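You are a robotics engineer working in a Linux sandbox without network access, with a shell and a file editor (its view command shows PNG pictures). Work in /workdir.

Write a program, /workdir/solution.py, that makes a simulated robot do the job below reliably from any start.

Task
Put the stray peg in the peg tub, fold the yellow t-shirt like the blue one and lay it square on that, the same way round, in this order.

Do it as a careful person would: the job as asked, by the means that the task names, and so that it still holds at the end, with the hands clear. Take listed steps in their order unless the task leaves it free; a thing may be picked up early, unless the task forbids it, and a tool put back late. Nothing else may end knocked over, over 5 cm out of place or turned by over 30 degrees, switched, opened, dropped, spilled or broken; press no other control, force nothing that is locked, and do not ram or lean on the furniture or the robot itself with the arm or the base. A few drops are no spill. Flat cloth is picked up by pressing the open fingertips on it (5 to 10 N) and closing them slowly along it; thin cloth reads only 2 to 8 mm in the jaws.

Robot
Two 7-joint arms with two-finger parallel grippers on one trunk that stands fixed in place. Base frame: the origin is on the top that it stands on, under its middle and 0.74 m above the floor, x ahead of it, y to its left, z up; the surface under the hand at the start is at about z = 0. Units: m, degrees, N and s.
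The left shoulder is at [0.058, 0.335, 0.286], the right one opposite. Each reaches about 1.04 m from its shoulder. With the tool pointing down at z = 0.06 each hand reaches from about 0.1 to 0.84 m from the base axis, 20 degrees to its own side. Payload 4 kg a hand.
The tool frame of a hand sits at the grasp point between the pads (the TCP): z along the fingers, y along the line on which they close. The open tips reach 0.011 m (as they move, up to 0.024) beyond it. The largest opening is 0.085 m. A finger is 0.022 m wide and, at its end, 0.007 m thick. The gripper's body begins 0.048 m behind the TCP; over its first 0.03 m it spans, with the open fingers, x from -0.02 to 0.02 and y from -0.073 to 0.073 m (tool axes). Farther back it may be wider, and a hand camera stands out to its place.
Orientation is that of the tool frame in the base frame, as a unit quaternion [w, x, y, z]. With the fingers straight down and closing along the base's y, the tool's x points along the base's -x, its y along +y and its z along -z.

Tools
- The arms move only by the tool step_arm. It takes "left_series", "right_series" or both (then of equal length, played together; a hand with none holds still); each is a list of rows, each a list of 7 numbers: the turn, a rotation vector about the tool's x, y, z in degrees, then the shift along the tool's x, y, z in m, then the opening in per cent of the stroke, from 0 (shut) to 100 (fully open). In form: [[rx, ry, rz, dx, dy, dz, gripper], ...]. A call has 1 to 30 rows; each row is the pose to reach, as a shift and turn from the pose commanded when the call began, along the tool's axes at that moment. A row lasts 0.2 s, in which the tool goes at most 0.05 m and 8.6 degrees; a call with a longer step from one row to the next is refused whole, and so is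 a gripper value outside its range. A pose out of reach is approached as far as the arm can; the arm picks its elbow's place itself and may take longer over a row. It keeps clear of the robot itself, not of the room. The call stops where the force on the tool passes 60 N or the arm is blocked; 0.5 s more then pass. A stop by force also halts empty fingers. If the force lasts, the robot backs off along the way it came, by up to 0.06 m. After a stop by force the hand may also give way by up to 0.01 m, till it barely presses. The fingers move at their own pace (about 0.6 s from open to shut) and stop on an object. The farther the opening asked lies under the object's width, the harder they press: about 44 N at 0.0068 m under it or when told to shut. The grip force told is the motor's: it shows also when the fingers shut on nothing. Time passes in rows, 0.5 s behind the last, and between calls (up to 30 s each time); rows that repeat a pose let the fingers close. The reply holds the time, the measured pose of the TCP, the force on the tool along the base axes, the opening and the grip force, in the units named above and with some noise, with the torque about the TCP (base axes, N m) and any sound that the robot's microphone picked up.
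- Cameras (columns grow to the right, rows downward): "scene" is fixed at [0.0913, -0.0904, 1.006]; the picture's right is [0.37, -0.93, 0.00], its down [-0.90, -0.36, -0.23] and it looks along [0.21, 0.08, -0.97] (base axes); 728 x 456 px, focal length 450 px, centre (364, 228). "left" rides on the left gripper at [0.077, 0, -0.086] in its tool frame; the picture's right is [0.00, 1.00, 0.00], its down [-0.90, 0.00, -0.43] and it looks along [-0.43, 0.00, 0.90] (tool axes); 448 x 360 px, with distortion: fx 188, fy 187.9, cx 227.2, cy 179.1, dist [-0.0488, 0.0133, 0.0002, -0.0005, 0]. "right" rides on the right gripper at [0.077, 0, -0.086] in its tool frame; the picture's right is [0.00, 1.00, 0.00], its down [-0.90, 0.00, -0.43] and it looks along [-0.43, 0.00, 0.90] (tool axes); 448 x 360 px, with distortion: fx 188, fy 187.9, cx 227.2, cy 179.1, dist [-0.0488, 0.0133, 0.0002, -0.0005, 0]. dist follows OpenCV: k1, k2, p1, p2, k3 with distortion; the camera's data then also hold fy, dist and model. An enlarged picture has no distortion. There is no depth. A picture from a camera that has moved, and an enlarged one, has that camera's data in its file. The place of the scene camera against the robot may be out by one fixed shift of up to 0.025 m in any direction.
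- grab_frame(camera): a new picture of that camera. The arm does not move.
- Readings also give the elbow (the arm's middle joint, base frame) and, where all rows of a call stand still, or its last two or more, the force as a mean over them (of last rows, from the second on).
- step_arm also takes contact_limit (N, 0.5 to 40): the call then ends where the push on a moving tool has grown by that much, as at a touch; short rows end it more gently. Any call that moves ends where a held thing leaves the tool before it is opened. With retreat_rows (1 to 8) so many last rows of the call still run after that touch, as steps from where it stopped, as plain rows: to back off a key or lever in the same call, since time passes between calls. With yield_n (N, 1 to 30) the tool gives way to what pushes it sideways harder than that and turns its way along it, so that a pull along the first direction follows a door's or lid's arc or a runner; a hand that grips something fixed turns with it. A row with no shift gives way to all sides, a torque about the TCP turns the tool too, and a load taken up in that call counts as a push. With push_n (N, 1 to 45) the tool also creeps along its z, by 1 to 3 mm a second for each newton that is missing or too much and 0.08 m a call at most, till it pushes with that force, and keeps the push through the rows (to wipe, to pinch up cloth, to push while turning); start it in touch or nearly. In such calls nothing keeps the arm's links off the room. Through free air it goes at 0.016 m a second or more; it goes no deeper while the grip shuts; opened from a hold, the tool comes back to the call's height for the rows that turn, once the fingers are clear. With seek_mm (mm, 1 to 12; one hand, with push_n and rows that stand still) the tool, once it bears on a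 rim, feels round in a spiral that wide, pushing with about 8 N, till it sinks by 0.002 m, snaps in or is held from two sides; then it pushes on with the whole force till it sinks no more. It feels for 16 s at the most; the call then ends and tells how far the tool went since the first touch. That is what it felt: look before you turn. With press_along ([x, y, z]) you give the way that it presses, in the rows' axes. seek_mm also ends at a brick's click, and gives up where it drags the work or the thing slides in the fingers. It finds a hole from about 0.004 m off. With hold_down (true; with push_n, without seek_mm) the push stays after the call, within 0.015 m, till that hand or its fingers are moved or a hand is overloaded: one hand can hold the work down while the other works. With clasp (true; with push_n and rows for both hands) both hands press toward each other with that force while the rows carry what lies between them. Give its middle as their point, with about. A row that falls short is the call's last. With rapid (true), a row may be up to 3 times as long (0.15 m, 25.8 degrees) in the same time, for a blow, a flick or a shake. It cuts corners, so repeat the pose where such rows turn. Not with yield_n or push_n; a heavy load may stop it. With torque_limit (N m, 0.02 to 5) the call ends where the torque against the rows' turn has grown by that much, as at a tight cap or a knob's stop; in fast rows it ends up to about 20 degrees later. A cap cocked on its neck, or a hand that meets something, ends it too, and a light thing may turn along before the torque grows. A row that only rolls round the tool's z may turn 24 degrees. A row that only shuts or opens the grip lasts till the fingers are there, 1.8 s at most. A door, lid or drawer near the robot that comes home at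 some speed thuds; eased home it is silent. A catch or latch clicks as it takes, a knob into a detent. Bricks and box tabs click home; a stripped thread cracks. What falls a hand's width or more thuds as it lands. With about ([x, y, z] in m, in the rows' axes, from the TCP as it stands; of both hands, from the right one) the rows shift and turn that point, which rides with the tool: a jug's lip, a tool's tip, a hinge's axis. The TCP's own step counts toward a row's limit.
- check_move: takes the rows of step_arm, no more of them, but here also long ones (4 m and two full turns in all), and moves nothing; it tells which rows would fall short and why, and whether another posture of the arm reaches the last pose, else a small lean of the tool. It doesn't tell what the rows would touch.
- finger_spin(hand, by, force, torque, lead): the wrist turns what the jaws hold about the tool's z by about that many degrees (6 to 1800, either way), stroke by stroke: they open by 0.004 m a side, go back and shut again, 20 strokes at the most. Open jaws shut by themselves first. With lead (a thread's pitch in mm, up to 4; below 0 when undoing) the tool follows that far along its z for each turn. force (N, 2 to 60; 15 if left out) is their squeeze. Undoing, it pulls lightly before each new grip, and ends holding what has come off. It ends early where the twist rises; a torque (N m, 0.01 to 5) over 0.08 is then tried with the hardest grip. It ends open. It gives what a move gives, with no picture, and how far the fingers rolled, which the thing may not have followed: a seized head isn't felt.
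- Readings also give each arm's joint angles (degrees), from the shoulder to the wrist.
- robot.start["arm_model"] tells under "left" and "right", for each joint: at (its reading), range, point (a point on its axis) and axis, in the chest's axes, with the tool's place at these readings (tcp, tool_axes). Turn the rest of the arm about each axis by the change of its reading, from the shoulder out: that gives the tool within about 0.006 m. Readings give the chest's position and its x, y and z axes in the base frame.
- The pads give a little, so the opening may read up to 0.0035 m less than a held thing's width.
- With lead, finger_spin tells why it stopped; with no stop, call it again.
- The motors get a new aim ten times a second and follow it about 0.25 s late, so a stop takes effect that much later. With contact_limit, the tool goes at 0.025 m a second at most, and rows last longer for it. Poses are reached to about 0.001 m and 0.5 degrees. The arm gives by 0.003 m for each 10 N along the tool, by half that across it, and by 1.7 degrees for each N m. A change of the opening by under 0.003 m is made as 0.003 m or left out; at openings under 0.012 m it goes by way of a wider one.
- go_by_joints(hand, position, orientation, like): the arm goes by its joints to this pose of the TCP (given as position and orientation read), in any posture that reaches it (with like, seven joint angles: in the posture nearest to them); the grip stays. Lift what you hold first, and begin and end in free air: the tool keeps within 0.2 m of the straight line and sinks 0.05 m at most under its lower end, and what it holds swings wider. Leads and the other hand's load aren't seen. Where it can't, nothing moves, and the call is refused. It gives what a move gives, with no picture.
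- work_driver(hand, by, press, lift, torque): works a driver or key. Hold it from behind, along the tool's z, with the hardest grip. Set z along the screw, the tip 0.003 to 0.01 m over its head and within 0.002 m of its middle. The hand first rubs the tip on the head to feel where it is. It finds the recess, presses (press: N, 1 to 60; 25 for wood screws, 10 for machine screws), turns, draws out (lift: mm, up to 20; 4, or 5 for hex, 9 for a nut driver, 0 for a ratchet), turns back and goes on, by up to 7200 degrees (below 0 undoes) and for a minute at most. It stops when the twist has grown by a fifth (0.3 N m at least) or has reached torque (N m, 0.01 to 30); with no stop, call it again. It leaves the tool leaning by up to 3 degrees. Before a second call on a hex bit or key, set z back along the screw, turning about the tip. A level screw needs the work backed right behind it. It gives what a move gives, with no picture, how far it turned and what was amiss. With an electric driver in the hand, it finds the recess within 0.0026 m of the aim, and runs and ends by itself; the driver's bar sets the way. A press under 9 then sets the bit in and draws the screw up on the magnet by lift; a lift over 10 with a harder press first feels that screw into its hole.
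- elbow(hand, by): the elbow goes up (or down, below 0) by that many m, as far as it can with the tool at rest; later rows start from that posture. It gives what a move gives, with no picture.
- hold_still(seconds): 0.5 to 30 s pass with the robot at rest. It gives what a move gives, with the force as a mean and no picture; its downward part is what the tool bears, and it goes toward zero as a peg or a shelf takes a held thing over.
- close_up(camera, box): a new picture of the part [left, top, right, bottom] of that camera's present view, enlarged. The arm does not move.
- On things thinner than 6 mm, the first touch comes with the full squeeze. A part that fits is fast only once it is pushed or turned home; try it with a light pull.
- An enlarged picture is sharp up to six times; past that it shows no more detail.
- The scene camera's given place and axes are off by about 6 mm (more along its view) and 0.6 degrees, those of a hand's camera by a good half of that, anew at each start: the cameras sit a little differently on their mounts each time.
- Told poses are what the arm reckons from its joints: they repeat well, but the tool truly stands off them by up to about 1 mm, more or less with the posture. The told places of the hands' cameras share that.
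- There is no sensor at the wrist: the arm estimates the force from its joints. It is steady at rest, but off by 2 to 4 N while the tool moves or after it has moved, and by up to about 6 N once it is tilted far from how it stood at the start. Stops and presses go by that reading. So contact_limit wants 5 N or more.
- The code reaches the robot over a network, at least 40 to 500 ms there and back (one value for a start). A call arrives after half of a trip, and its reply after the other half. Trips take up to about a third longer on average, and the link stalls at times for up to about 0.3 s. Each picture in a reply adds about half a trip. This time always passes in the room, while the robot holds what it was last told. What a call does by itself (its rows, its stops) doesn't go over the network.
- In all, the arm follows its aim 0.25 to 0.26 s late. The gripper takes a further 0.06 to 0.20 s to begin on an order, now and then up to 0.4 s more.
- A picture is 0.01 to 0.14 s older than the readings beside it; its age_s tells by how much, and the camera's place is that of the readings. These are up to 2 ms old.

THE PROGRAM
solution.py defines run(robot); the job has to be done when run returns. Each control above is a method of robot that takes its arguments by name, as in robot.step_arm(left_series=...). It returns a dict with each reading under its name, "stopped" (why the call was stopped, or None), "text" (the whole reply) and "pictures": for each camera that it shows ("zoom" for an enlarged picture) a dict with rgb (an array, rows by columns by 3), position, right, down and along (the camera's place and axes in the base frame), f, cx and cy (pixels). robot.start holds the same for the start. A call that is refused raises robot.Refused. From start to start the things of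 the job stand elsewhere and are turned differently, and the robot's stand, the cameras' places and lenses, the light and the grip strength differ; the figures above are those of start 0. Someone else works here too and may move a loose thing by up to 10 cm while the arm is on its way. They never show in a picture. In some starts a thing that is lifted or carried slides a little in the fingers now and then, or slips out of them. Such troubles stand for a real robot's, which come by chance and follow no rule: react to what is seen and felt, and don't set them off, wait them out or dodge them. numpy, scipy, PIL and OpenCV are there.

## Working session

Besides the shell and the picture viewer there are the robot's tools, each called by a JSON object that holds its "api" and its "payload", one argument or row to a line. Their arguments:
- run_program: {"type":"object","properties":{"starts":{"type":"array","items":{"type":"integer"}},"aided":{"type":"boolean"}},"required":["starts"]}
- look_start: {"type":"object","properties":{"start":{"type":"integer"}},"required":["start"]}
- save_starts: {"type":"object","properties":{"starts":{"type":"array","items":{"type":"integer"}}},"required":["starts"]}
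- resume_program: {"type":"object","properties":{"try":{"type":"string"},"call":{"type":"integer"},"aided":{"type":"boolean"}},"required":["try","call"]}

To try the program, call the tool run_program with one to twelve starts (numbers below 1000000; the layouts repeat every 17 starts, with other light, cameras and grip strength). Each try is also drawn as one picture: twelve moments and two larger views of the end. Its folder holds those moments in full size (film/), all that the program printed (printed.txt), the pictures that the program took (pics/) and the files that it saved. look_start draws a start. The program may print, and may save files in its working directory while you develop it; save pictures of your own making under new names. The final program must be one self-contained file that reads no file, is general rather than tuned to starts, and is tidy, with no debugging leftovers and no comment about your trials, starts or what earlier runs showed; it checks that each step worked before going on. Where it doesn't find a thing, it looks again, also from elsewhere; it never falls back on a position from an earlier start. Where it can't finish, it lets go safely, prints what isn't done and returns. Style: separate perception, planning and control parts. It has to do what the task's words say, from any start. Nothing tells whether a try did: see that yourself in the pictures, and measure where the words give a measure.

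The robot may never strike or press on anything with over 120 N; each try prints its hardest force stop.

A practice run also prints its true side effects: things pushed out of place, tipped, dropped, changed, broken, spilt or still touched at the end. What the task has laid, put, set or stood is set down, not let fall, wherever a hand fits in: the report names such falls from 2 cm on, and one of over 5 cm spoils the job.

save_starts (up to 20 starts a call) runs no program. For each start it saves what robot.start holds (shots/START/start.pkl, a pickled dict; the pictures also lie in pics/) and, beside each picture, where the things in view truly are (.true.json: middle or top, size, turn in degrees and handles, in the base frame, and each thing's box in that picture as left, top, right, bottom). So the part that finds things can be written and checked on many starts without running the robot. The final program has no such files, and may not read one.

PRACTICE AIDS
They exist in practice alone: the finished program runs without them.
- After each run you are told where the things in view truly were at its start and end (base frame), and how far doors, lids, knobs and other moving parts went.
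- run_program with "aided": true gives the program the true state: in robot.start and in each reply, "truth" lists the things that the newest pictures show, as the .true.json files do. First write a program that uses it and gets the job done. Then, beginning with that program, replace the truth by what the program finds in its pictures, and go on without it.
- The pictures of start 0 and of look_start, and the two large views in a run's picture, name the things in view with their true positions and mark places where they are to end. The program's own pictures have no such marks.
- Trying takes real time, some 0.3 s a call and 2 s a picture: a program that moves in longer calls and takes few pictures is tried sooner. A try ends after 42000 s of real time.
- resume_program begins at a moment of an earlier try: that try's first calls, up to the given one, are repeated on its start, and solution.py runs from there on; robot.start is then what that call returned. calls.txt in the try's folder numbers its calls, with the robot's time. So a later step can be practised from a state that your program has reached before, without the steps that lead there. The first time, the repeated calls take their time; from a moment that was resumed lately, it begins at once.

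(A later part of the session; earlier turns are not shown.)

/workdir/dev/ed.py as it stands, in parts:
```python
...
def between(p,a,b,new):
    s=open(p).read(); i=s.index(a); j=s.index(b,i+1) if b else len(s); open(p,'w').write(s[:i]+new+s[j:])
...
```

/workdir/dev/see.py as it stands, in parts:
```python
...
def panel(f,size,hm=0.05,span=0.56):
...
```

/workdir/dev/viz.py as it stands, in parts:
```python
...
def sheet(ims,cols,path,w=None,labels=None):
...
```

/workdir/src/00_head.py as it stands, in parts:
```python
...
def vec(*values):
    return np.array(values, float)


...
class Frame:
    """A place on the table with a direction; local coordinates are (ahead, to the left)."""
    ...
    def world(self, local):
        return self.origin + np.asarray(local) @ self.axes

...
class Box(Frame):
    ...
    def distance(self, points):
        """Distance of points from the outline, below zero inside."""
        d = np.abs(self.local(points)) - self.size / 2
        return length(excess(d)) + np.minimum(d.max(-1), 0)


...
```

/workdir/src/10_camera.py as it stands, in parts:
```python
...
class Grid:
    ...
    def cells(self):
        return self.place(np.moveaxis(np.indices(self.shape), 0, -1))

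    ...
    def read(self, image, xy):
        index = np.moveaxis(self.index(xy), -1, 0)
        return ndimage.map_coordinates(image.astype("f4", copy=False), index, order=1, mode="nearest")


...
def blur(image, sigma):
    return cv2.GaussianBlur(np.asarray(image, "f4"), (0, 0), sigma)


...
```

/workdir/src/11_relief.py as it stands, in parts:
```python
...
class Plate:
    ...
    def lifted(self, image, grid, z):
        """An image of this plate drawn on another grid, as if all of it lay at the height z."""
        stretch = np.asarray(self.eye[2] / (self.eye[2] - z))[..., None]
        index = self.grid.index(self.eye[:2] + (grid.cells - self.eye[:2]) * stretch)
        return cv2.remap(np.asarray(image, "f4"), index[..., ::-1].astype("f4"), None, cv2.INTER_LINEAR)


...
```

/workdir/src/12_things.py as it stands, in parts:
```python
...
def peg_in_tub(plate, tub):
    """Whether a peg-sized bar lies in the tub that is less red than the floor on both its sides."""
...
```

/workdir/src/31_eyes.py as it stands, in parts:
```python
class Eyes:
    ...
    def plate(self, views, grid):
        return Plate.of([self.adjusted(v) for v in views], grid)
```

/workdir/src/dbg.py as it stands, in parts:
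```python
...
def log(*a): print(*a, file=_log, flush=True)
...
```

```bash
cd /workdir && cat > /tmp/p.py <<'E'
from ed import *
between('12_things.py','def peg_in_tub','def measure_pile','''def peg_in_tub(plate, tub):
    """Whether a peg-sized bar lies in the tub that is more yellow than the red floor on both its sides."""
    grid = plate.grid
    r, g, b = np.moveaxis(plate.rgb, -1, 0)
    hue = blur(plate.lifted((g - b) / np.maximum(r - b, 25) * plate.seen, grid, 0.012), 0.003 / grid.cell)
    middles = grid.cells[::2, ::2][tub.distance(grid.cells[::2, ::2]) < -0.008]
    pattern = np.array(list(itertools.product(np.linspace(-0.024, 0.024, 5), (0, -0.015, 0.015))))
    contrast = 0.0
    for angle in range(0, 180, 10):
        hues = grid.read(hue, middles[:, None] + Frame(vec(0, 0), angle).world(pattern)).reshape(-1, 5, 3)
        contrast = np.max(np.sort(hues[..., 0] - hues[..., 1:].max(-1))[:, 1], initial=contrast)
    log('  peg in tub %.2f' % contrast)  # DBG
    return contrast > 0.09


''')
E
cd dev && cat ed.py && PYTHONPATH=. python3 /tmp/p.py && cd .. && grep -n -A3 'def measure_pile' src/12_things.py; cat src/13_shirt.py src/21_spread.py
```

```text
import os; os.chdir('/workdir/src')
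def sub(p,a,b):
    s=open(p).read(); assert a in s,(p,a); open(p,'w').write(s.replace(a,b))
def between(p,a,b,new):
    s=open(p).read(); i=s.index(a); j=s.index(b,i+1) if b else len(s); open(p,'w').write(s[:i]+new+s[j:])
def add(p,t): open(p,'a').write(t)
111:def measure_pile(plates, floor):
112-    """The top shirt of the pile as a box directed from its collar to its fold, or None."""
113-    masks = [ndimage.binary_fill_holes(largest(morph(Colours(p.rgb).blue & p.seen, cv2.MORPH_CLOSE, 2)))
114-             for p in plates]


# ======================================================================================
# Perception: how the shirt lies
# ======================================================================================

SHIRT_LENGTH, HEM_WIDTH = 0.41, 0.305
# The left half of the flat shirt's outline: the origin is between the collar's tips, x points from the hem to there.
PATTERN = {"hem": [(-SHIRT_LENGTH, 0), (-SHIRT_LENGTH, HEM_WIDTH / 2)],
           "side": [(-SHIRT_LENGTH, HEM_WIDTH / 2), (-0.185, 0.156)],
           "sleeve": [(-0.172, 0.19), (-0.1, 0.228), (-0.04, 0.135)],
           "shoulder": [(-0.04, 0.135), (0, 0.052), (-0.008, 0)]}
LANDMARKS = {"hem": vec(-SHIRT_LENGTH, HEM_WIDTH / 2), "sleeve": vec(-0.1, 0.228)}


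@dataclass
class Spot:
    """A place on the shirt's edge to pinch, with the direction from there into the cloth."""
    xy: np.ndarray
    inward: np.ndarray
    merit: float = 0.0
    index: int = 0


def edge_spots(relief):
    """Every point of the outline, with a merit that is high at thin, sharp corners."""
    grid, outline = relief.grid, relief.outline
    mask = relief.mask.astype("f4")
    reach = 0.016 / grid.cell
    cover = blur(mask, reach)
    thickness = grid.read(blur(np.clip(relief.height, 0, 0.05) * mask, reach), outline) / grid.read(cover, outline)
    inward = unit(np.stack([-grid.read(g, outline) for g in np.gradient(cover)], -1))
    sharp = 0.5 - grid.read(cover, outline)
    exposed = 0.5 - grid.read(blur(mask, 2.5 * reach), outline)
    merit = 2 * sharp + 2 * exposed - excess(thickness - 0.006) / 0.03
    inset = np.clip(0.03 * sharp, 0.003, 0.01)[:, None]
    return [Spot(*values) for values in zip(outline + inset * inward, inward, merit, itertools.count())]


def along_polyline(points, step):
    points = np.asarray(points, float)
    run = np.r_[0, np.cumsum(length(np.diff(points, axis=0)))]
    return np.stack([np.interp(np.arange(step / 2, run[-1], step), run, e) for e in points.T], -1)


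def edge_distance(relief):
    """The distance from the outline for each cell, below zero on the cloth."""
    inside, outside = (ndimage.distance_transform_edt(m) for m in (relief.mask, ~relief.mask))
    return blur(outside - inside, 1) * relief.grid.cell


@dataclass
class Fit(Frame):
    """The pattern laid over the shirt; matches tells what share of each of its parts lies on the outline."""
    matches: dict
    misfit: float


def fit_pattern(relief, edge):
    """Lay the pattern over the shirt, which may hang over the table's edge and may be drawn out at its hem."""
    parts = [(name, point * (1, side)) for name, line in PATTERN.items()
             for point in along_polyline(line, 0.012) for side in (1, -1)]
    names, points = (np.array(column) for column in zip(*parts))
    weights, slack = np.where(names == "sleeve", 0.5, 1.0), np.where(names == "hem", 0.022, 0.0)
    farthest = np.where(points[:, 0] > -0.08, max(edge, relief.points[:, 0].max() - 0.006), np.inf)
    distance = edge_distance(relief)

    def gaps(x):
        places = Frame(x[:2], 200 * x[2]).world(points + (0.19, 0))
        gap = relief.grid.read(distance, np.c_[np.minimum(places[:, 0], farthest), places[:, 1]])
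        return gap - 0.8 * np.clip(gap, -slack, 0)

    def refined(x, scale):
        return least_squares(lambda y: weights * gaps(y), x, loss="cauchy", f_scale=scale, max_nfev=12)

    middle = relief.points.mean(0)
    rough = sorted((refined(np.r_[middle, angle / 200], 0.02) for angle in range(0, 360, 20)), key=lambda r: r.cost)
    x = min((refined(r.x, 0.005) for r in rough[:4]), key=lambda r: r.cost).x
    matches = {name: float((np.abs(gaps(x)[names == name]) < 0.014).mean()) for name in PATTERN}
    misfit = float(np.average(np.minimum(np.abs(gaps(x)), 0.03), weights=weights))
    return Fit(Frame(x[:2], 200 * x[2]).world((0.19, 0)), float(wrap(200 * x[2])), matches, misfit)


def print_place(relief):
    """Where the print on the shirt's front shows, or None."""
    red = morph(Colours(relief.rgb).red & relief.mask, cv2.MORPH_OPEN, 2)
    return relief.grid.cells[red].mean(0) if red.sum() * relief.grid.cell ** 2 > 0.0002 else None


def spot_near(spots, place, reach):
    """The best spot within reach of a place, or None."""
    return max((s for s in spots if length(s.xy - place) < reach), key=lambda s: s.merit, default=None)


def hem_likeness(relief, a, b):
    """Above zero if the outline from corner a to corner b is straight, thin, as long as the hem
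    and square at both ends."""
    outline = np.roll(relief.outline, -a.index, 0)
    last = (b.index - a.index) % len(outline)
    chord = outline[last] - outline[0]
    if not (0.235 < length(chord) < 0.33 and last * STEP < 1.25 * length(chord)):
        return -1.0
    inward = left_of(unit(chord))
    bow = (outline[:last] - outline[0]) @ inward
    sides = outline[-36] - outline[0], outline[(last + 36) % len(outline)] - outline[last]
    skew = max(abs(wrap(bearing(side) - bearing(inward))) for side in sides)
    thickness = np.median(relief.grid.read(relief.height, outline[:last] + 0.015 * inward))
    return min(1 + bow.min() / 0.03, 1 - bow.max() / 0.017, 1 - skew / 26, 1 - thickness / 0.014,
               3 * (min(a.merit, b.merit) - 0.3))


@dataclass
class Sighting:
    """What is made out of the shirt at one look; edge is how far ahead the table ends."""
    relief: Relief
    edge: float

    @cached_property
    def spots(self):
        return edge_spots(self.relief)

    @cached_property
    def corners(self):
        """The best corners of the outline, best first."""
        found = []
        for spot in sorted(self.spots, key=lambda s: -s.merit):
            if len(found) < 9 and all(length(spot.xy - other.xy) > 0.055 for other in found):
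                found.append(spot)
        return found

    @cached_property
    def fit(self):
        return fit_pattern(self.relief, self.edge)

    @cached_property
    def face_up(self):
        return print_place(self.relief) is not None

    def landmarks(self, name, reach):
        """The hem's corners or the sleeves' ends by the pattern, left one first; None unless both show."""
        pair = [spot_near(self.spots, self.fit.world(LANDMARKS[name] * (1, OUTWARD[h])), reach) for h in HANDS]
        return pair if all(pair) else None

    def farthest(self, direction):
        return max(self.spots, key=lambda spot: spot.xy @ direction)

    @cached_property
    def hem(self):
        """The hem's corners, first the left one as seen from the hem toward the collar; or None."""
        if self.fit.misfit < 0.011:
            return self.landmarks("hem", 0.045)
        likeness, pair = max(((hem_likeness(self.relief, *pair), pair) for pair in itertools.permutations(self.corners, 2)),
                             key=lambda option: option[0])
        return pair if likeness > 0 else None

    def lies_flat(self):
        """Whether the body lies spread and smooth; a sleeve may be turned in."""
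        relief, fit = self.relief, self.fit
        along, across = fit.local(relief.points).T
        heights = relief.height[relief.mask][(np.abs(across) < 0.085) & (along < -0.04) & (along > -0.33)]
        least = {"hem": 0.6, "side": 0.88, "shoulder": 0.45}
        log('  flat? mis %.1f ang %.0f' % (fit.misfit * 1000, fit.angle), np.round(list(fit.matches.values()), 1), 'up' if self.face_up else 'down', len(heights) and np.percentile(heights, [50, 90, 98]).round(4))  # DBG
        return (fit.misfit < 0.009 and all(fit.matches[name] >= share for name, share in least.items())
                and (np.percentile(heights, (90, 98)) < (0.0095, 0.014)).all())


@dataclass
class Strip(Frame):
    """A shirt whose sides are turned in, measured in the frame in which it lay flat."""
    points: np.ndarray

    @classmethod
    def of(cls, relief, frame):
        return cls(frame.origin, frame.angle, frame.local(relief.points))

    def edges(self, start, end):
        """How far it reaches to the left and to the right between two places along it."""
        across = self.points[(self.points[:, 0] > start) & (self.points[:, 0] < end), 1]
        return vec(across.max(), across.min()) if len(across) else np.zeros(2)

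    def squared(self):
        """The same, measured in a frame that runs along its own middle line."""
        start, end = self.points[:, 0].min() + 0.02, self.points[:, 0].max() - 0.04
        along = np.linspace(start, end, 12)
        slope = np.polyfit(along, [self.edges(x - 0.005, x + 0.005).mean() for x in along], 1)[0]
        frame = Frame(self.origin, self.angle + np.degrees(0.8 * slope))
        return Strip(frame.origin, frame.angle, frame.local(self.world(self.points)))

    def ends(self, across, width=0.02):
        """Where it begins and ends along a line."""
        along = self.points[np.abs(self.points[:, 1] - across) < width / 2, 0]
        return vec(along.min(), along.max()) if len(along) else np.zeros(2)


# ======================================================================================
# Planning: spreading the shirt
# ======================================================================================

PINCH_GAP, TIP_ON_TABLE = 0.045, 0.0235
HANG_HEIGHT = 0.46


def hanging_length(span):
    """About how far the shirt hangs down from hands that hold it stretched this far apart."""
    return float(np.clip(0.57 - 0.53 * span, 0.3, 0.5))


def footprint(span, sideways):
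    """Points that cover the shirt once it is laid, from the hands on."""
    by_hem = abs(span - HEM_WIDTH) < 0.025 and not sideways
    ahead = np.linspace(0, 1, 9)[:, None]
    widths = (span / 2, max(0.15, 0.4 * span), 0.23 if by_hem else 0.16, 0.13)
    across = np.interp(ahead, (0, 0.5, 0.75, 1), widths) * np.linspace(-1, 1, 7)
    long = min(hanging_length(span), 0.27 if sideways else 0.38 if span > 0.27 else 0.33)
    return np.stack(np.broadcast_arrays(ahead * long, across), -1).reshape(-1, 2)


def laying_place(layout, span, hands, sideways):
    """Where the hands end a lay: the frame's direction points from them along the shirt."""
    angles = (-90, 90) if sideways else np.arange(-35, 36, 5)
    x, y, angle = (g.reshape(-1, 1) for g in np.meshgrid(np.arange(0.11, 0.42, 0.01), np.arange(-0.2, 0.3, 0.01),
                                                          np.radians(angles)))

    def placed(points):
        return np.stack([x + points[:, 0] * np.cos(angle) - points[:, 1] * np.sin(angle),
                         y + points[:, 0] * np.sin(angle) + points[:, 1] * np.cos(angle)], -1)

    cloth, tips = placed(footprint(span, sideways)), placed(np.array([(0, OUTWARD[h] * span / 2) for h in hands]))
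    from_shoulders = np.minimum(*(length(tips - SHOULDER[h][:2]) for h in HANDS))
    cost = ((excess(0.05 - layout.from_things(cloth)) ** 2).sum(1) * 900
            + (excess(0.02 - from_robot(cloth)) ** 2).sum(1) * 2000
            + (excess(cloth[..., 0] - layout.edge + 0.03) ** 2).sum(1) * 50
            + excess(0.05 - layout.from_things(tips)).sum(1) * 150
            + excess(0.085 - from_robot(tips)).sum(1) * 150
            + (excess(0.12 - tips[..., 0]) + excess(tips[..., 0] - layout.edge + 0.03)).sum(1) * 60
            + (excess(0.25 - from_shoulders) ** 2).sum(1) * 40
            + 2.5 * angle[:, 0] ** 2 + 2 * np.abs(y[:, 0] - 0.06) - 2 * x[:, 0])
    best = np.argmin(cost)
    return Frame(vec(x[best, 0], y[best, 0]), float(np.degrees(angle[best, 0])))


def laying_path(layout, place, span, sideways):
    """How far ahead of their end place, and how high, the hands go in a lay. What finds no room is
    let down in a heap: at the free end in a sideways lay, else at the held end."""
    long = hanging_length(span)
    top = min(HANG_HEIGHT + 0.02, long + 0.07)
    if sideways:
        return [(0.2, top), (0.21, 0.36), (0.17, 0.19), (0.05, 0.06), (0, 0.031)]
    room = layout.edge - 0.02 - place.origin[0]
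    start = min(long + 0.07, max(room, long + 0.02) if span > 0.27 else max(room, 0.36))
    rest = max(0.0, long + 0.04 - start)
    return [(start, top), (start, long + 0.03), (0.55 * start, 0.6 * long + rest / 2), (0.05, 0.06 + rest), (0, 0.031)]


def can_pinch(layout, spot):
    """Whether the open fingers fit there, on the table and clear of other things."""
    fingers = spot.xy + np.outer((-1, 0, 1), spot.inward) * (PINCH_GAP / 2 + 0.018)
    return layout.from_things(fingers).min() > 0.014 and from_robot(fingers).min() > 0.014


def turned(spot, angle, deeper=0.0):
    """The spot with the fingers closing along another line, and moved into the cloth."""
    return replace(spot, xy=spot.xy + deeper * spot.inward, inward=heading(bearing(spot.inward) + angle))


def pinchable(layout, seen, spots, reach=0.045):
    """For each spot, the nearest pinch on the outline for which there is room; None if one has none."""
    found = []
    for spot in spots:
        options = [(length(s.xy - spot.xy) + deeper + abs(angle) / 6000, s, angle, deeper)
                   for s in [spot] + seen.spots[::2] if length(s.xy - spot.xy) < reach
                   for angle, deeper in ((0, 0), (0, 0.008), (45, 0.004), (-45, 0.004), (80, 0.01), (-80, 0.01))]
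        options = (turned(*option[1:]) for option in sorted(options, key=lambda option: option[0]))
        found.append(next((s for s in options if can_pinch(layout, s)), None))
    return found if all(found) else None


@dataclass
class Pinch(Pose):
    """The pose of a pinch, and the direction from it into the cloth."""
    inward: np.ndarray


def pinch_poses(hand, spot, gap=PINCH_GAP):
    ways = grasp_poses(hand, at(spot.xy, TIP_ON_TABLE), bearing(spot.inward), gap)
    return [(cost, Pinch(q.p, q.side, q.lean, q.gap, spot.inward)) for cost, q in ways]


@dataclass
class Hold:
    """Poses in which both hands pinch, how far the line between them then has to turn, and, if
    that is known, whether the shirt will be laid face up."""
    pinches: dict
    turn: float
    cost: float
    kind: str = "corners"
    face_up: bool = None


@dataclass
class Laid:
    """How the shirt was last laid down: where, from what kind of hold, and how often in a row."""
    place: Frame = None
    kind: str = None
    times: int = 0
    face_up: bool = None


def plan_hold(left, right):
    """How the hands pinch their spots so that they can then be lifted side by side."""
    turn = wrap(90 - bearing(left.xy - right.xy))
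    span = length(left.xy - right.xy)
    holds = []
    for pair in itertools.product(pinch_poses("left", left), pinch_poses("right", right)):
        poses = {h: way[1] for h, way in zip(HANDS, pair)}
        hung = {h: Pose(vec(0.4, 0.08 + OUTWARD[h] * span / 2, 0.2), q.side + turn, vec(0, 0), 0) for h, q in poses.items()}
        cost = (sum(way[0] for way in pair) + 5 * (crowding(poses) + crowding(hung)) + (turn / 105) ** 4
                + sum(excess(abs(q.side + 20 * OUTWARD[h]) - 120) / 60 for h, q in hung.items()))
        holds.append(Hold(poses, turn, float(cost)))
    return min(holds, key=lambda hold: hold.cost)


def easier_hold(a, b):
    return min(plan_hold(a, b), plan_hold(b, a), key=lambda hold: hold.cost)


def hem_holds(hem, face_up):
    """The hold at the hem after which the shirt lies face down; else one to turn it half way there."""
    if face_up is None:
        return [replace(easier_hold(*hem), kind="hem")]
    left, right = hem[::-1] if face_up else hem
    return [replace(plan_hold(left, right), kind="hem"), replace(plan_hold(right, left), kind="turn")]


def sleeve_holds(sleeves, face_up):
    """Holds at the sleeves; first the one after which the shirt lies ready for a hold at the hem."""
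    left, right = sleeves[::-1] if face_up else sleeves
    return [replace(plan_hold(left, right), kind="sleeves", face_up=True),
            replace(plan_hold(right, left), kind="sleeves", face_up=False)]


def corner_holds(spots, relief, laid):
    """Holds at pairs of corners, those that promise to open the shirt most first."""
    def merit(a, b):
        span = length(a.xy - b.xy)
        beyond = ((relief.points - a.xy) @ left_of(b.xy - a.xy) > 0).mean()
        again = laid.place is not None and laid.place.local([a.xy, b.xy])[:, 0].max() < 0.13
        return (a.merit + b.merit + 0.5 * min(a.merit, b.merit) + 2 * min(span, 0.3) + span - 10 * excess(0.16 - span)
                - 1.5 * min(beyond, 1 - beyond) - 2 * again)

    pairs = sorted(itertools.combinations(spots, 2), key=lambda pair: -merit(*pair))[:8]
    holds = [(easier_hold(*pair), merit(*pair)) for pair in pairs]
    return [hold for hold, _ in sorted(holds, key=lambda option: 0.3 * option[0].cost - option[1])]


def spreading_holds(layout, seen, laid):
    """The holds worth trying, best first. A hold at the hem leaves the shirt flat; one at the sleeves
    squares its front with its back and bares the hem; any other opens it up."""
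    hem, face_up = seen.hem, seen.face_up
    if not face_up and not (seen.fit.misfit < 0.013 and seen.relief.area > 0.115):
        face_up = laid.face_up
    if laid.kind == "turn":
        ends = [spot_near(seen.spots, laid.place.world((0, OUTWARD[h] * HEM_WIDTH / 2)), 0.05) for h in HANDS]
        hem, face_up = ends if all(ends) else hem, True
    elif laid.kind == "sleeves":
        ends = [seen.farthest(heading(laid.place.angle - 35 * OUTWARD[h])) for h in HANDS]
        hem = ends if abs(length(ends[0].xy - ends[1].xy) - HEM_WIDTH) < 0.05 else hem
    hem = hem and pinchable(layout, seen, hem)
    tries = 2 if seen.fit.misfit < 0.009 else 1
    if hem and not (laid.kind == "hem" and laid.times >= tries):
        yield from (hold for hold in hem_holds(hem, face_up) if hold.cost < 4)
    sleeves = seen.fit.misfit < 0.013 and laid.kind != "sleeves" and seen.landmarks("sleeve", 0.08)
    sleeves = sleeves and pinchable(layout, seen, sleeves)
    if sleeves:
        yield from (hold for hold in sleeve_holds(sleeves, seen.face_up) if hold.cost < 4)
    corners = [found[0] for s in seen.corners for found in [pinchable(layout, seen, [s], 0.025)] if found]
    yield from corner_holds(corners, seen.relief, laid)
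```

```bash
cd /workdir/dev && cat see.py; python3 see.py 028:49,50,52,54,57 1 10 200
```

```text
"""see.py RUN[:start,..] [first last] [size] [h]: looks of runs, one row per start"""
from env import *
def panel(f,size,hm=0.05,span=0.56):
    d=load(f); R=d['relief']; a,b,px=draw(R,size=size,hm=hm,span=span)
    t=d['truth'].get('yellow t-shirt')
    for im in (a,b):
        if t:
            for p,c in zip(t['own_corners']+[t['neck']],[(255,0,0),(255,255,0),(0,0,255),(255,0,255),(255,255,255)]): cv2.circle(im,px(p),3,c,-1)
        hf=f.replace('look','hold')
        if os.path.exists(hf):
            H=load(hf)
            for h,q in (H.pinches if hasattr(H,'pinches') else H).items():
                n=heading(q.side+90)*q.gap/2; cv2.line(im,px(q.p[:2]-n),px(q.p[:2]+n),(0,255,0) if h=='left' else (255,255,255),2)
    return a,b,d
if __name__=='__main__':
    run,_,st=sys.argv[1].partition(':'); A=sys.argv[2:]
    lo,hi=(int(A[0]),int(A[1])) if len(A)>1 else (1,99); size=int(A[2]) if len(A)>2 else 300; H='h' in A
    ds=[f'/workdir/runs/{run}_start{s}' for s in st.split(',')] if st else sorted(glob.glob(f'/workdir/runs/{run}_*'),key=lambda d:int(d.split('start')[1]))
    rows=[];labs=[]
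    for d in ds:
        fs=sorted(glob.glob(d+'/look*.pkl')); fs=fs[lo:] if lo<0 else [f for f in fs if lo<=int(f[-6:-4])<=hi]
        ps=[panel(f,size,span=0.3 if 'z' in A else 0.56) for f in fs]
        rows.append([p[0] for p in ps]); labs.append([f"{d.split('start')[1]}.{int(f[-6:-4])}" for f in fs])
        if H: rows.append([p[1] for p in ps]); labs.append(['']*len(ps))
    n=max(map(len,rows)); blank=np.zeros_like(rows[0][0])
    per=max(1,1650//(n*size))
    if H and per>1:
        rows=[r+[blank]*(n-len(r)) for r in rows]; labs=[l+['']*(n-len(l)) for l in labs]
    sheet([x for r in rows for x in r+[blank]*(n-len(r))],n*per,'/workdir/pics/a.png',labels=[x for l in labs for x in l+['']*(n-len(l))])
```

View /workdir/pics/a.png

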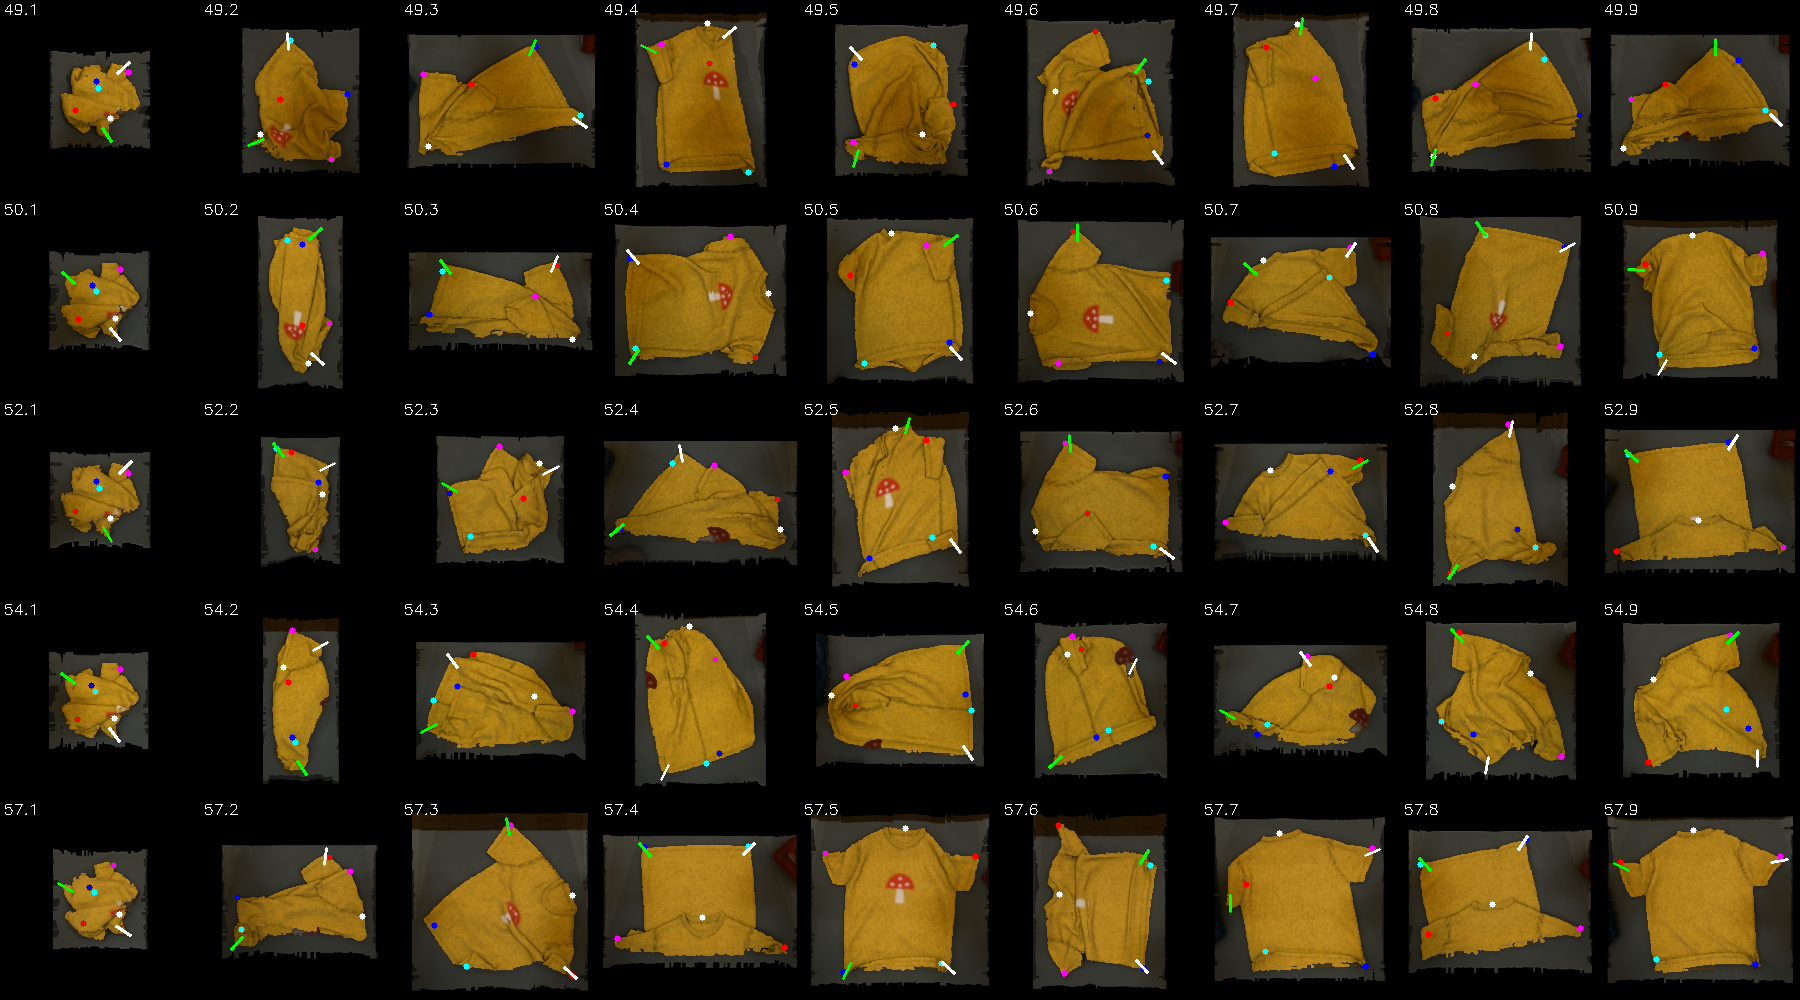

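```bash
cd /workdir/dev && grep 'flat?' ../runs/028_start57/log.txt | tail -3; cat > t21.py <<'E'
from see import *
run,_,st=sys.argv[1].partition(':'); k=int(sys.argv[2]) if len(sys.argv)>2 else 5; size=int(sys.argv[3]) if len(sys.argv)>3 else 330
ims=[];labs=[]
for s in st.split(','):
    fs=sorted(glob.glob(f'/workdir/runs/{run}_start{s}/look*.pkl'))[-k:]
    for j,f in enumerate(fs):
        ims.append(panel(f,size,span=0.33 if len(fs)-j<=2 else 0.52)[0]); labs.append(f'{s}.{int(f[-6:-4])}')
sheet(ims,k,'/workdir/pics/a.png',labels=labs)
E
python3 t21.py 028:47,48,51; cat ../src/22_fold.py ../src/20_reach.py
```

```text
  flat? mis 9.2 ang 12 [0.3 0.9 0.7 1. ] down [0.0046 0.0056 0.007 ]
  flat? mis 16.7 ang 109 [1.  0.6 0.  0. ] down [0.0074 0.0156 0.0211]
  flat? mis 9.8 ang 4 [0.1 1.  0.9 1. ] down [0.0045 0.0081 0.0105]


# ======================================================================================
# Planning: folding and stacking
# ======================================================================================

ASIDE = {"left": Pose(vec(0.42, 0.5, 0.42), 0.0, vec(0, 0), STROKE),
         "right": Pose(vec(0.5, -0.22, 0.38), 0.0, vec(0, 0), STROKE)}


@dataclass
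class Move:
    """Pinches, the poses through which each hand then goes, and the way it strokes on letting go."""
    pinches: dict
    path: list
    sweep: np.ndarray
    cost: float


def arch(start, end, rise, last):
    """Points of a low arch from a pinch on the table to the height last."""
    t = np.linspace(0.2, 1, 5)[:, None]
    ahead = (t + (1 - np.cos(np.pi * t)) / 2) / 2
    return np.c_[start + (end - start) * ahead, TIP_ON_TABLE + (last - TIP_ON_TABLE) * t + rise * np.sin(np.pi * t)]


def two_handed(layout, spots, turns, route, sweep):
    """Moves in which both hands pinch their spots, closing along lines turned by one of the turns, and
    then follow a route. That gives for each waypoint their places, their turn, and the lean they prefer."""
    ways = {h: sorted(((cost + abs(angle) / 100, q) for angle in turns if can_pinch(layout, turned(spot, angle))
                       for cost, q in pinch_poses(h, turned(spot, angle))), key=lambda way: way[0])[:4]
            for h, spot in spots.items()}
    moves = []
    for pair in itertools.product(*(ways[h] for h in HANDS)):
        pinches = {h: q for h, (_, q) in zip(HANDS, pair)}
        planned = [paired({h: Pose(places[h], q.side + turn, lean, 0) for h, q in pinches.items()})
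                   for places, turn, lean in route]
        for hand, q in pinches.items():
            needed = np.mean([poses[hand].lean @ heading(poses[hand].side) for poses, _ in planned[len(route) // 2:]])
            pinches[hand] = replace(q, lean=np.clip(0.7 * needed, -28, 28) * heading(q.side))
        pinches, cost = paired(pinches, pinching=True)
        cost += max(c for _, c in planned) + np.mean([c for _, c in planned]) + sum(way[0] for way in pair) / 2
        moves.append(Move(pinches, [poses for poses, _ in planned], sweep, cost))
    return moves


def easiest(moves):
    return sorted((move for move in moves if move.cost < 9), key=lambda move: move.cost)


def side_folds(layout, seen, frame, sign, half):
    """Moves that take one side (sign 1 for the left) by its sleeve and its hem and lay it on the back.
    The fold is to lie half from the middle at the chest, and a little nearer at the hem."""
    inward = -sign * frame.axes[1]
    sleeve = max((s for s in seen.spots if s.xy[0] < layout.edge - 0.02),
                 key=lambda s: sign * frame.local(s.xy)[1] - 0.5 * abs(frame.local(s.xy)[0] + 0.09))
    hem = seen.farthest(heading(frame.angle + 130 * sign))
    spots = pinchable(layout, seen, [turned(s, 0, 0.004) for s in (sleeve, hem)], 0.07)
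    if spots is None:
        return []
    outs = [sign * frame.local(s.xy)[1] - half - more for s, more in zip(spots, (0.012, 0.002))]
    arches = [arch(s.xy, s.xy + 2 * out * inward, 0.6 * out, 0.033 + 0.1 * out) for s, out in zip(spots, outs)]
    moves = []
    for hands in itertools.permutations(HANDS):
        route = [(dict(zip(hands, places)), 0, vec(0, 0)) for places in zip(*arches)]
        moves += two_handed(layout, dict(zip(hands, spots)), (0, -40, 40, -75, 75), route, 0.012 * inward)
    return easiest(moves)


def cross_folds(layout, strip, long):
    """Moves that bring the strip's hem up its back, so that it ends as long as asked."""
    hem = np.median([strip.ends(across)[0] for across in (-0.05, 0, 0.05)])
    collar = strip.points[:, 0].max()
    if strip.world(strip.points)[:, 0].max() > layout.edge - 0.01:
        collar = max(collar, hem + SHIRT_LENGTH + 0.005)
    fold = collar - long - 0.004
    edges, middle = strip.edges(hem + 0.01, hem + 0.05), strip.edges(-0.2, -0.04).mean()
    spots, arches = {}, {}
    for hand, edge in zip(HANDS, edges):
        across = edge - 0.018 * OUTWARD[hand]
        along = strip.ends(across)[0] + 0.011
        spots[hand] = Spot(strip.world((along, across)), heading(strip.angle - 15 * OUTWARD[hand]))
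        arches[hand] = arch(spots[hand].xy, strip.world((2 * fold - along, across + middle - edges.mean())), 0.135, 0.055)
    route = [({h: arches[h][k] for h in HANDS}, 0, vec(0, 0)) for k in range(5)]
    return easiest(two_handed(layout, spots, (0, -35, 35, -70, 70), route, 0.01 * strip.axes[0]))


def carries(layout, packet, pile):
    """Moves that lift the folded shirt by its fold and lay it, turned face up, on the pile."""
    collar, fold = packet.points[:, 0].max(), packet.points[:, 0].min()
    long, middle = collar - fold, packet.edges(fold, collar).mean()
    across = dict(zip(HANDS, packet.edges(fold, fold + 0.04) + (-0.015, 0.015)))
    pinched = max(packet.ends(v)[0] for v in across.values()) + 0.012
    spots = {h: Spot(packet.world((pinched, v)), packet.axes[0]) for h, v in across.items()}
    hanging = pile.top + long + 0.045
    end = long / 2 - (pinched - fold)

    def waypoint(frame, along, z, lean, shift=0.0):
        places = {h: at(frame.world((along, v - shift)), z) for h, v in across.items()}
        return places, wrap(frame.angle - packet.angle), -lean * frame.axes[0]

    best = []
    for start in -long / 2 + vec(-0.008, 0.004, 0.016):
        between = Frame((packet.world((pinched + 0.1, 0)) + pile.world((start + 0.08, 0))) / 2,
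                        packet.angle + wrap(pile.angle - packet.angle) / 2)
        route = [waypoint(packet, pinched + 0.03, 0.12, 0), waypoint(packet, pinched + 0.12, long + 0.03, 0),
                 waypoint(packet, pinched + 0.11, hanging, 5), waypoint(between, 0, hanging, 15, middle)]
        route += [waypoint(pile, along, z, 22, middle) for along, z in (
            (start, hanging), (start, hanging - 0.025), (start + 0.4 * long, hanging - 0.025 - 0.4 * long),
            (end - 0.03, pile.top + 0.06), (end, pile.top + 0.036))]
        best = easiest(two_handed(layout, spots, (0,), route, 0.012 * pile.axes[0]))
        if best and best[0].cost < 5:
            break
    return best


# ======================================================================================
# Planning: where the hands fit
# ======================================================================================

HAND_BALLS = np.array([[0, 0.02, -0.015, 0.02], [0, -0.02, -0.015, 0.02], [0, 0.036, -0.06, 0.028],
                       [0, -0.036, -0.06, 0.028], [0.078, 0, -0.092, 0.028], [0, 0, -0.12, 0.043],
                       [0, 0, -0.18, 0.046], [0, 0, -0.24, 0.048], [0, 0, -0.3, 0.052]])  # tool frame
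RADII = np.r_[HAND_BALLS[:, 3], np.full(5, 0.055), np.full(5, 0.062)]
ROLL_RANGE = 158
LOOK_SPACING = 0.15
COARSE_LEANS = LEANS[(LEANS % 6 == 0).all(1) & (length(LEANS) <= 60)]


@dataclass
class Layout:
    """What stands on the table and has to be kept clear of."""
    table: Box
    tub: Box
    pile: Box

    @property
    def edge(self):
        return self.table.origin[0] + self.table.size[0] / 2

    def from_things(self, points):
        return np.minimum(self.tub.distance(points), self.pile.distance(points))


def balls(hand, pose):
    """Centres of balls that cover a hand, its forearm and its upper arm; the pose may hold many leans."""
    elbow, wrist = arm_points(hand, pose.p, pose.lean)
    held = pose.p + HAND_BALLS[:, :3] @ np.swapaxes(pose.rotation.as_matrix(), -1, -2)
    links = [np.linspace(a, b, 6, axis=-2)[..., 1:, :] for a, b in ((wrist, elbow), (elbow, SHOULDER[hand]))]
    return np.concatenate([held, *links], -2)


def room_between(poses):
    """The distance between the two arms at these poses; with many leans, for each pair of them."""
    a, b = (balls(h, poses[h]) for h in HANDS)
    gaps = cdist(a.reshape(-1, 3), b.reshape(-1, 3)).reshape(-1, len(RADII), *b.shape[:-1])
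    return np.squeeze((np.moveaxis(gaps, 1, -2) - RADII[:, None] - RADII).min((-2, -1)))


def awkwardness(hand, pose):
    """Zero for a pose that suits the arm and is clear of the stands and the table; about 1 where it fails."""
    centres = balls(hand, pose)[..., :-5, :]
    room = from_robot(centres[..., :2]) - RADII[:-5] + excess(centres[..., 2] - 0.36)
    room = np.minimum(room.min(-1) - 0.013, (centres[..., 2:, 2] - RADII[2:-5]).min(-1) - 0.015)
    roll = np.abs(pose.side - neutral_side(hand, pose.p, pose.lean))
    return (arm_strain(hand, pose.p, pose.lean) / 4 + excess(0.008 - room) / 0.008
            + excess(roll - ROLL_RANGE + 12) / 12)


def crowding(poses):
    """Zero where the arms are well clear of each other; about 1 where they would meet."""
    return excess(0.027 - room_between(poses)) / 0.02


def paired(poses, pinching=False):
    """Both hands' poses with leans near their own, at which both arms are at ease and clear of each
    other; and what that costs. While pinching, a lean along the closing line costs more."""
    options, costs = {}, {}
    for hand, q in poses.items():
        leans = np.vstack([q.lean, COARSE_LEANS])
        away = length(leans - q.lean)
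        cost = away / 150 + (away / 45) ** 2 + 3 * awkwardness(hand, replace(q, lean=leans))
        cost += pinching * np.abs(leans @ heading(q.side + 90)) / 20
        best = np.argsort(cost)[:90]
        options[hand], costs[hand] = replace(q, lean=leans[best]), cost[best]
    total = costs["left"][:, None] + costs["right"] + 3 * crowding(options)
    chosen = np.unravel_index(total.argmin(), total.shape)
    return {h: replace(poses[h], lean=options[h].lean[k]) for h, k in zip(HANDS, chosen)}, float(total.min())


def grasp_poses(hand, p, closing, gap):
    """Both ways to stand at p with the fingers closing along a bearing, as upright as there is room
    for; each with a cost. A lean along the closing line lifts one fingertip, so it costs more."""
    leans = LEANS[length(LEANS) <= 50]
    neutral = neutral_side(hand, p, vec(0, 0))
    ways = []
    for side in neutral + wrap(closing + vec(90, -90) - neutral):
        cost = (length(leans) / 150 + (length(leans) / 45) ** 2 + np.abs(leans @ heading(closing)) / 20
                + 3 * awkwardness(hand, Pose(p, side, leans, gap)))
        ways.append((cost.min(), Pose(p, side, leans[np.argmin(cost)], gap)))
    return ways


def around(spot, reach):
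    """The low and the high corner of a square zone of the table."""
    return np.asarray(spot, float) + vec([-reach], [reach])


def viewpoints(zone):
    """Poses of both hands, side by side, from which their cameras show a zone with most to spare."""
    x, z, pitch, roll = (g.ravel() for g in np.meshgrid(np.arange(0.28, 0.53, 0.02), np.arange(0.42, 0.57, 0.02),
                                                        np.arange(-20.0, 13, 2), (0.0, 6, 12)))
    sine, cosine = np.sin(np.radians(pitch)), np.cos(np.radians(pitch))
    eye_x, eye_z = x + 0.077 * cosine - 0.086 * sine, z + 0.077 * sine + 0.086 * cosine
    near, far = (eye_x + eye_z * np.tan(np.radians(pitch + limit)) for limit in (-32.5, 18))
    spare = np.minimum(np.minimum(zone[0, 0] - near, far - zone[1, 0]), 0.06)
    cost = -10 * spare + np.abs(z - 0.48) + np.abs(pitch) / 100 + np.abs(x - 0.38) / 4 + roll / 60
    poses = {}
    for hand in HANDS:
        y = np.clip(zone[:, 1].mean(), 0.06, 0.3) + OUTWARD[hand] * LOOK_SPACING
        p, lean = np.stack([x, np.full_like(x, y), z], -1), np.stack([pitch, -OUTWARD[hand] * roll], -1)
        best = np.argmin(cost + arm_strain(hand, p, lean))
        poses[hand] = Pose(p[best], 0.0, lean[best], STROKE)
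    return poses
```

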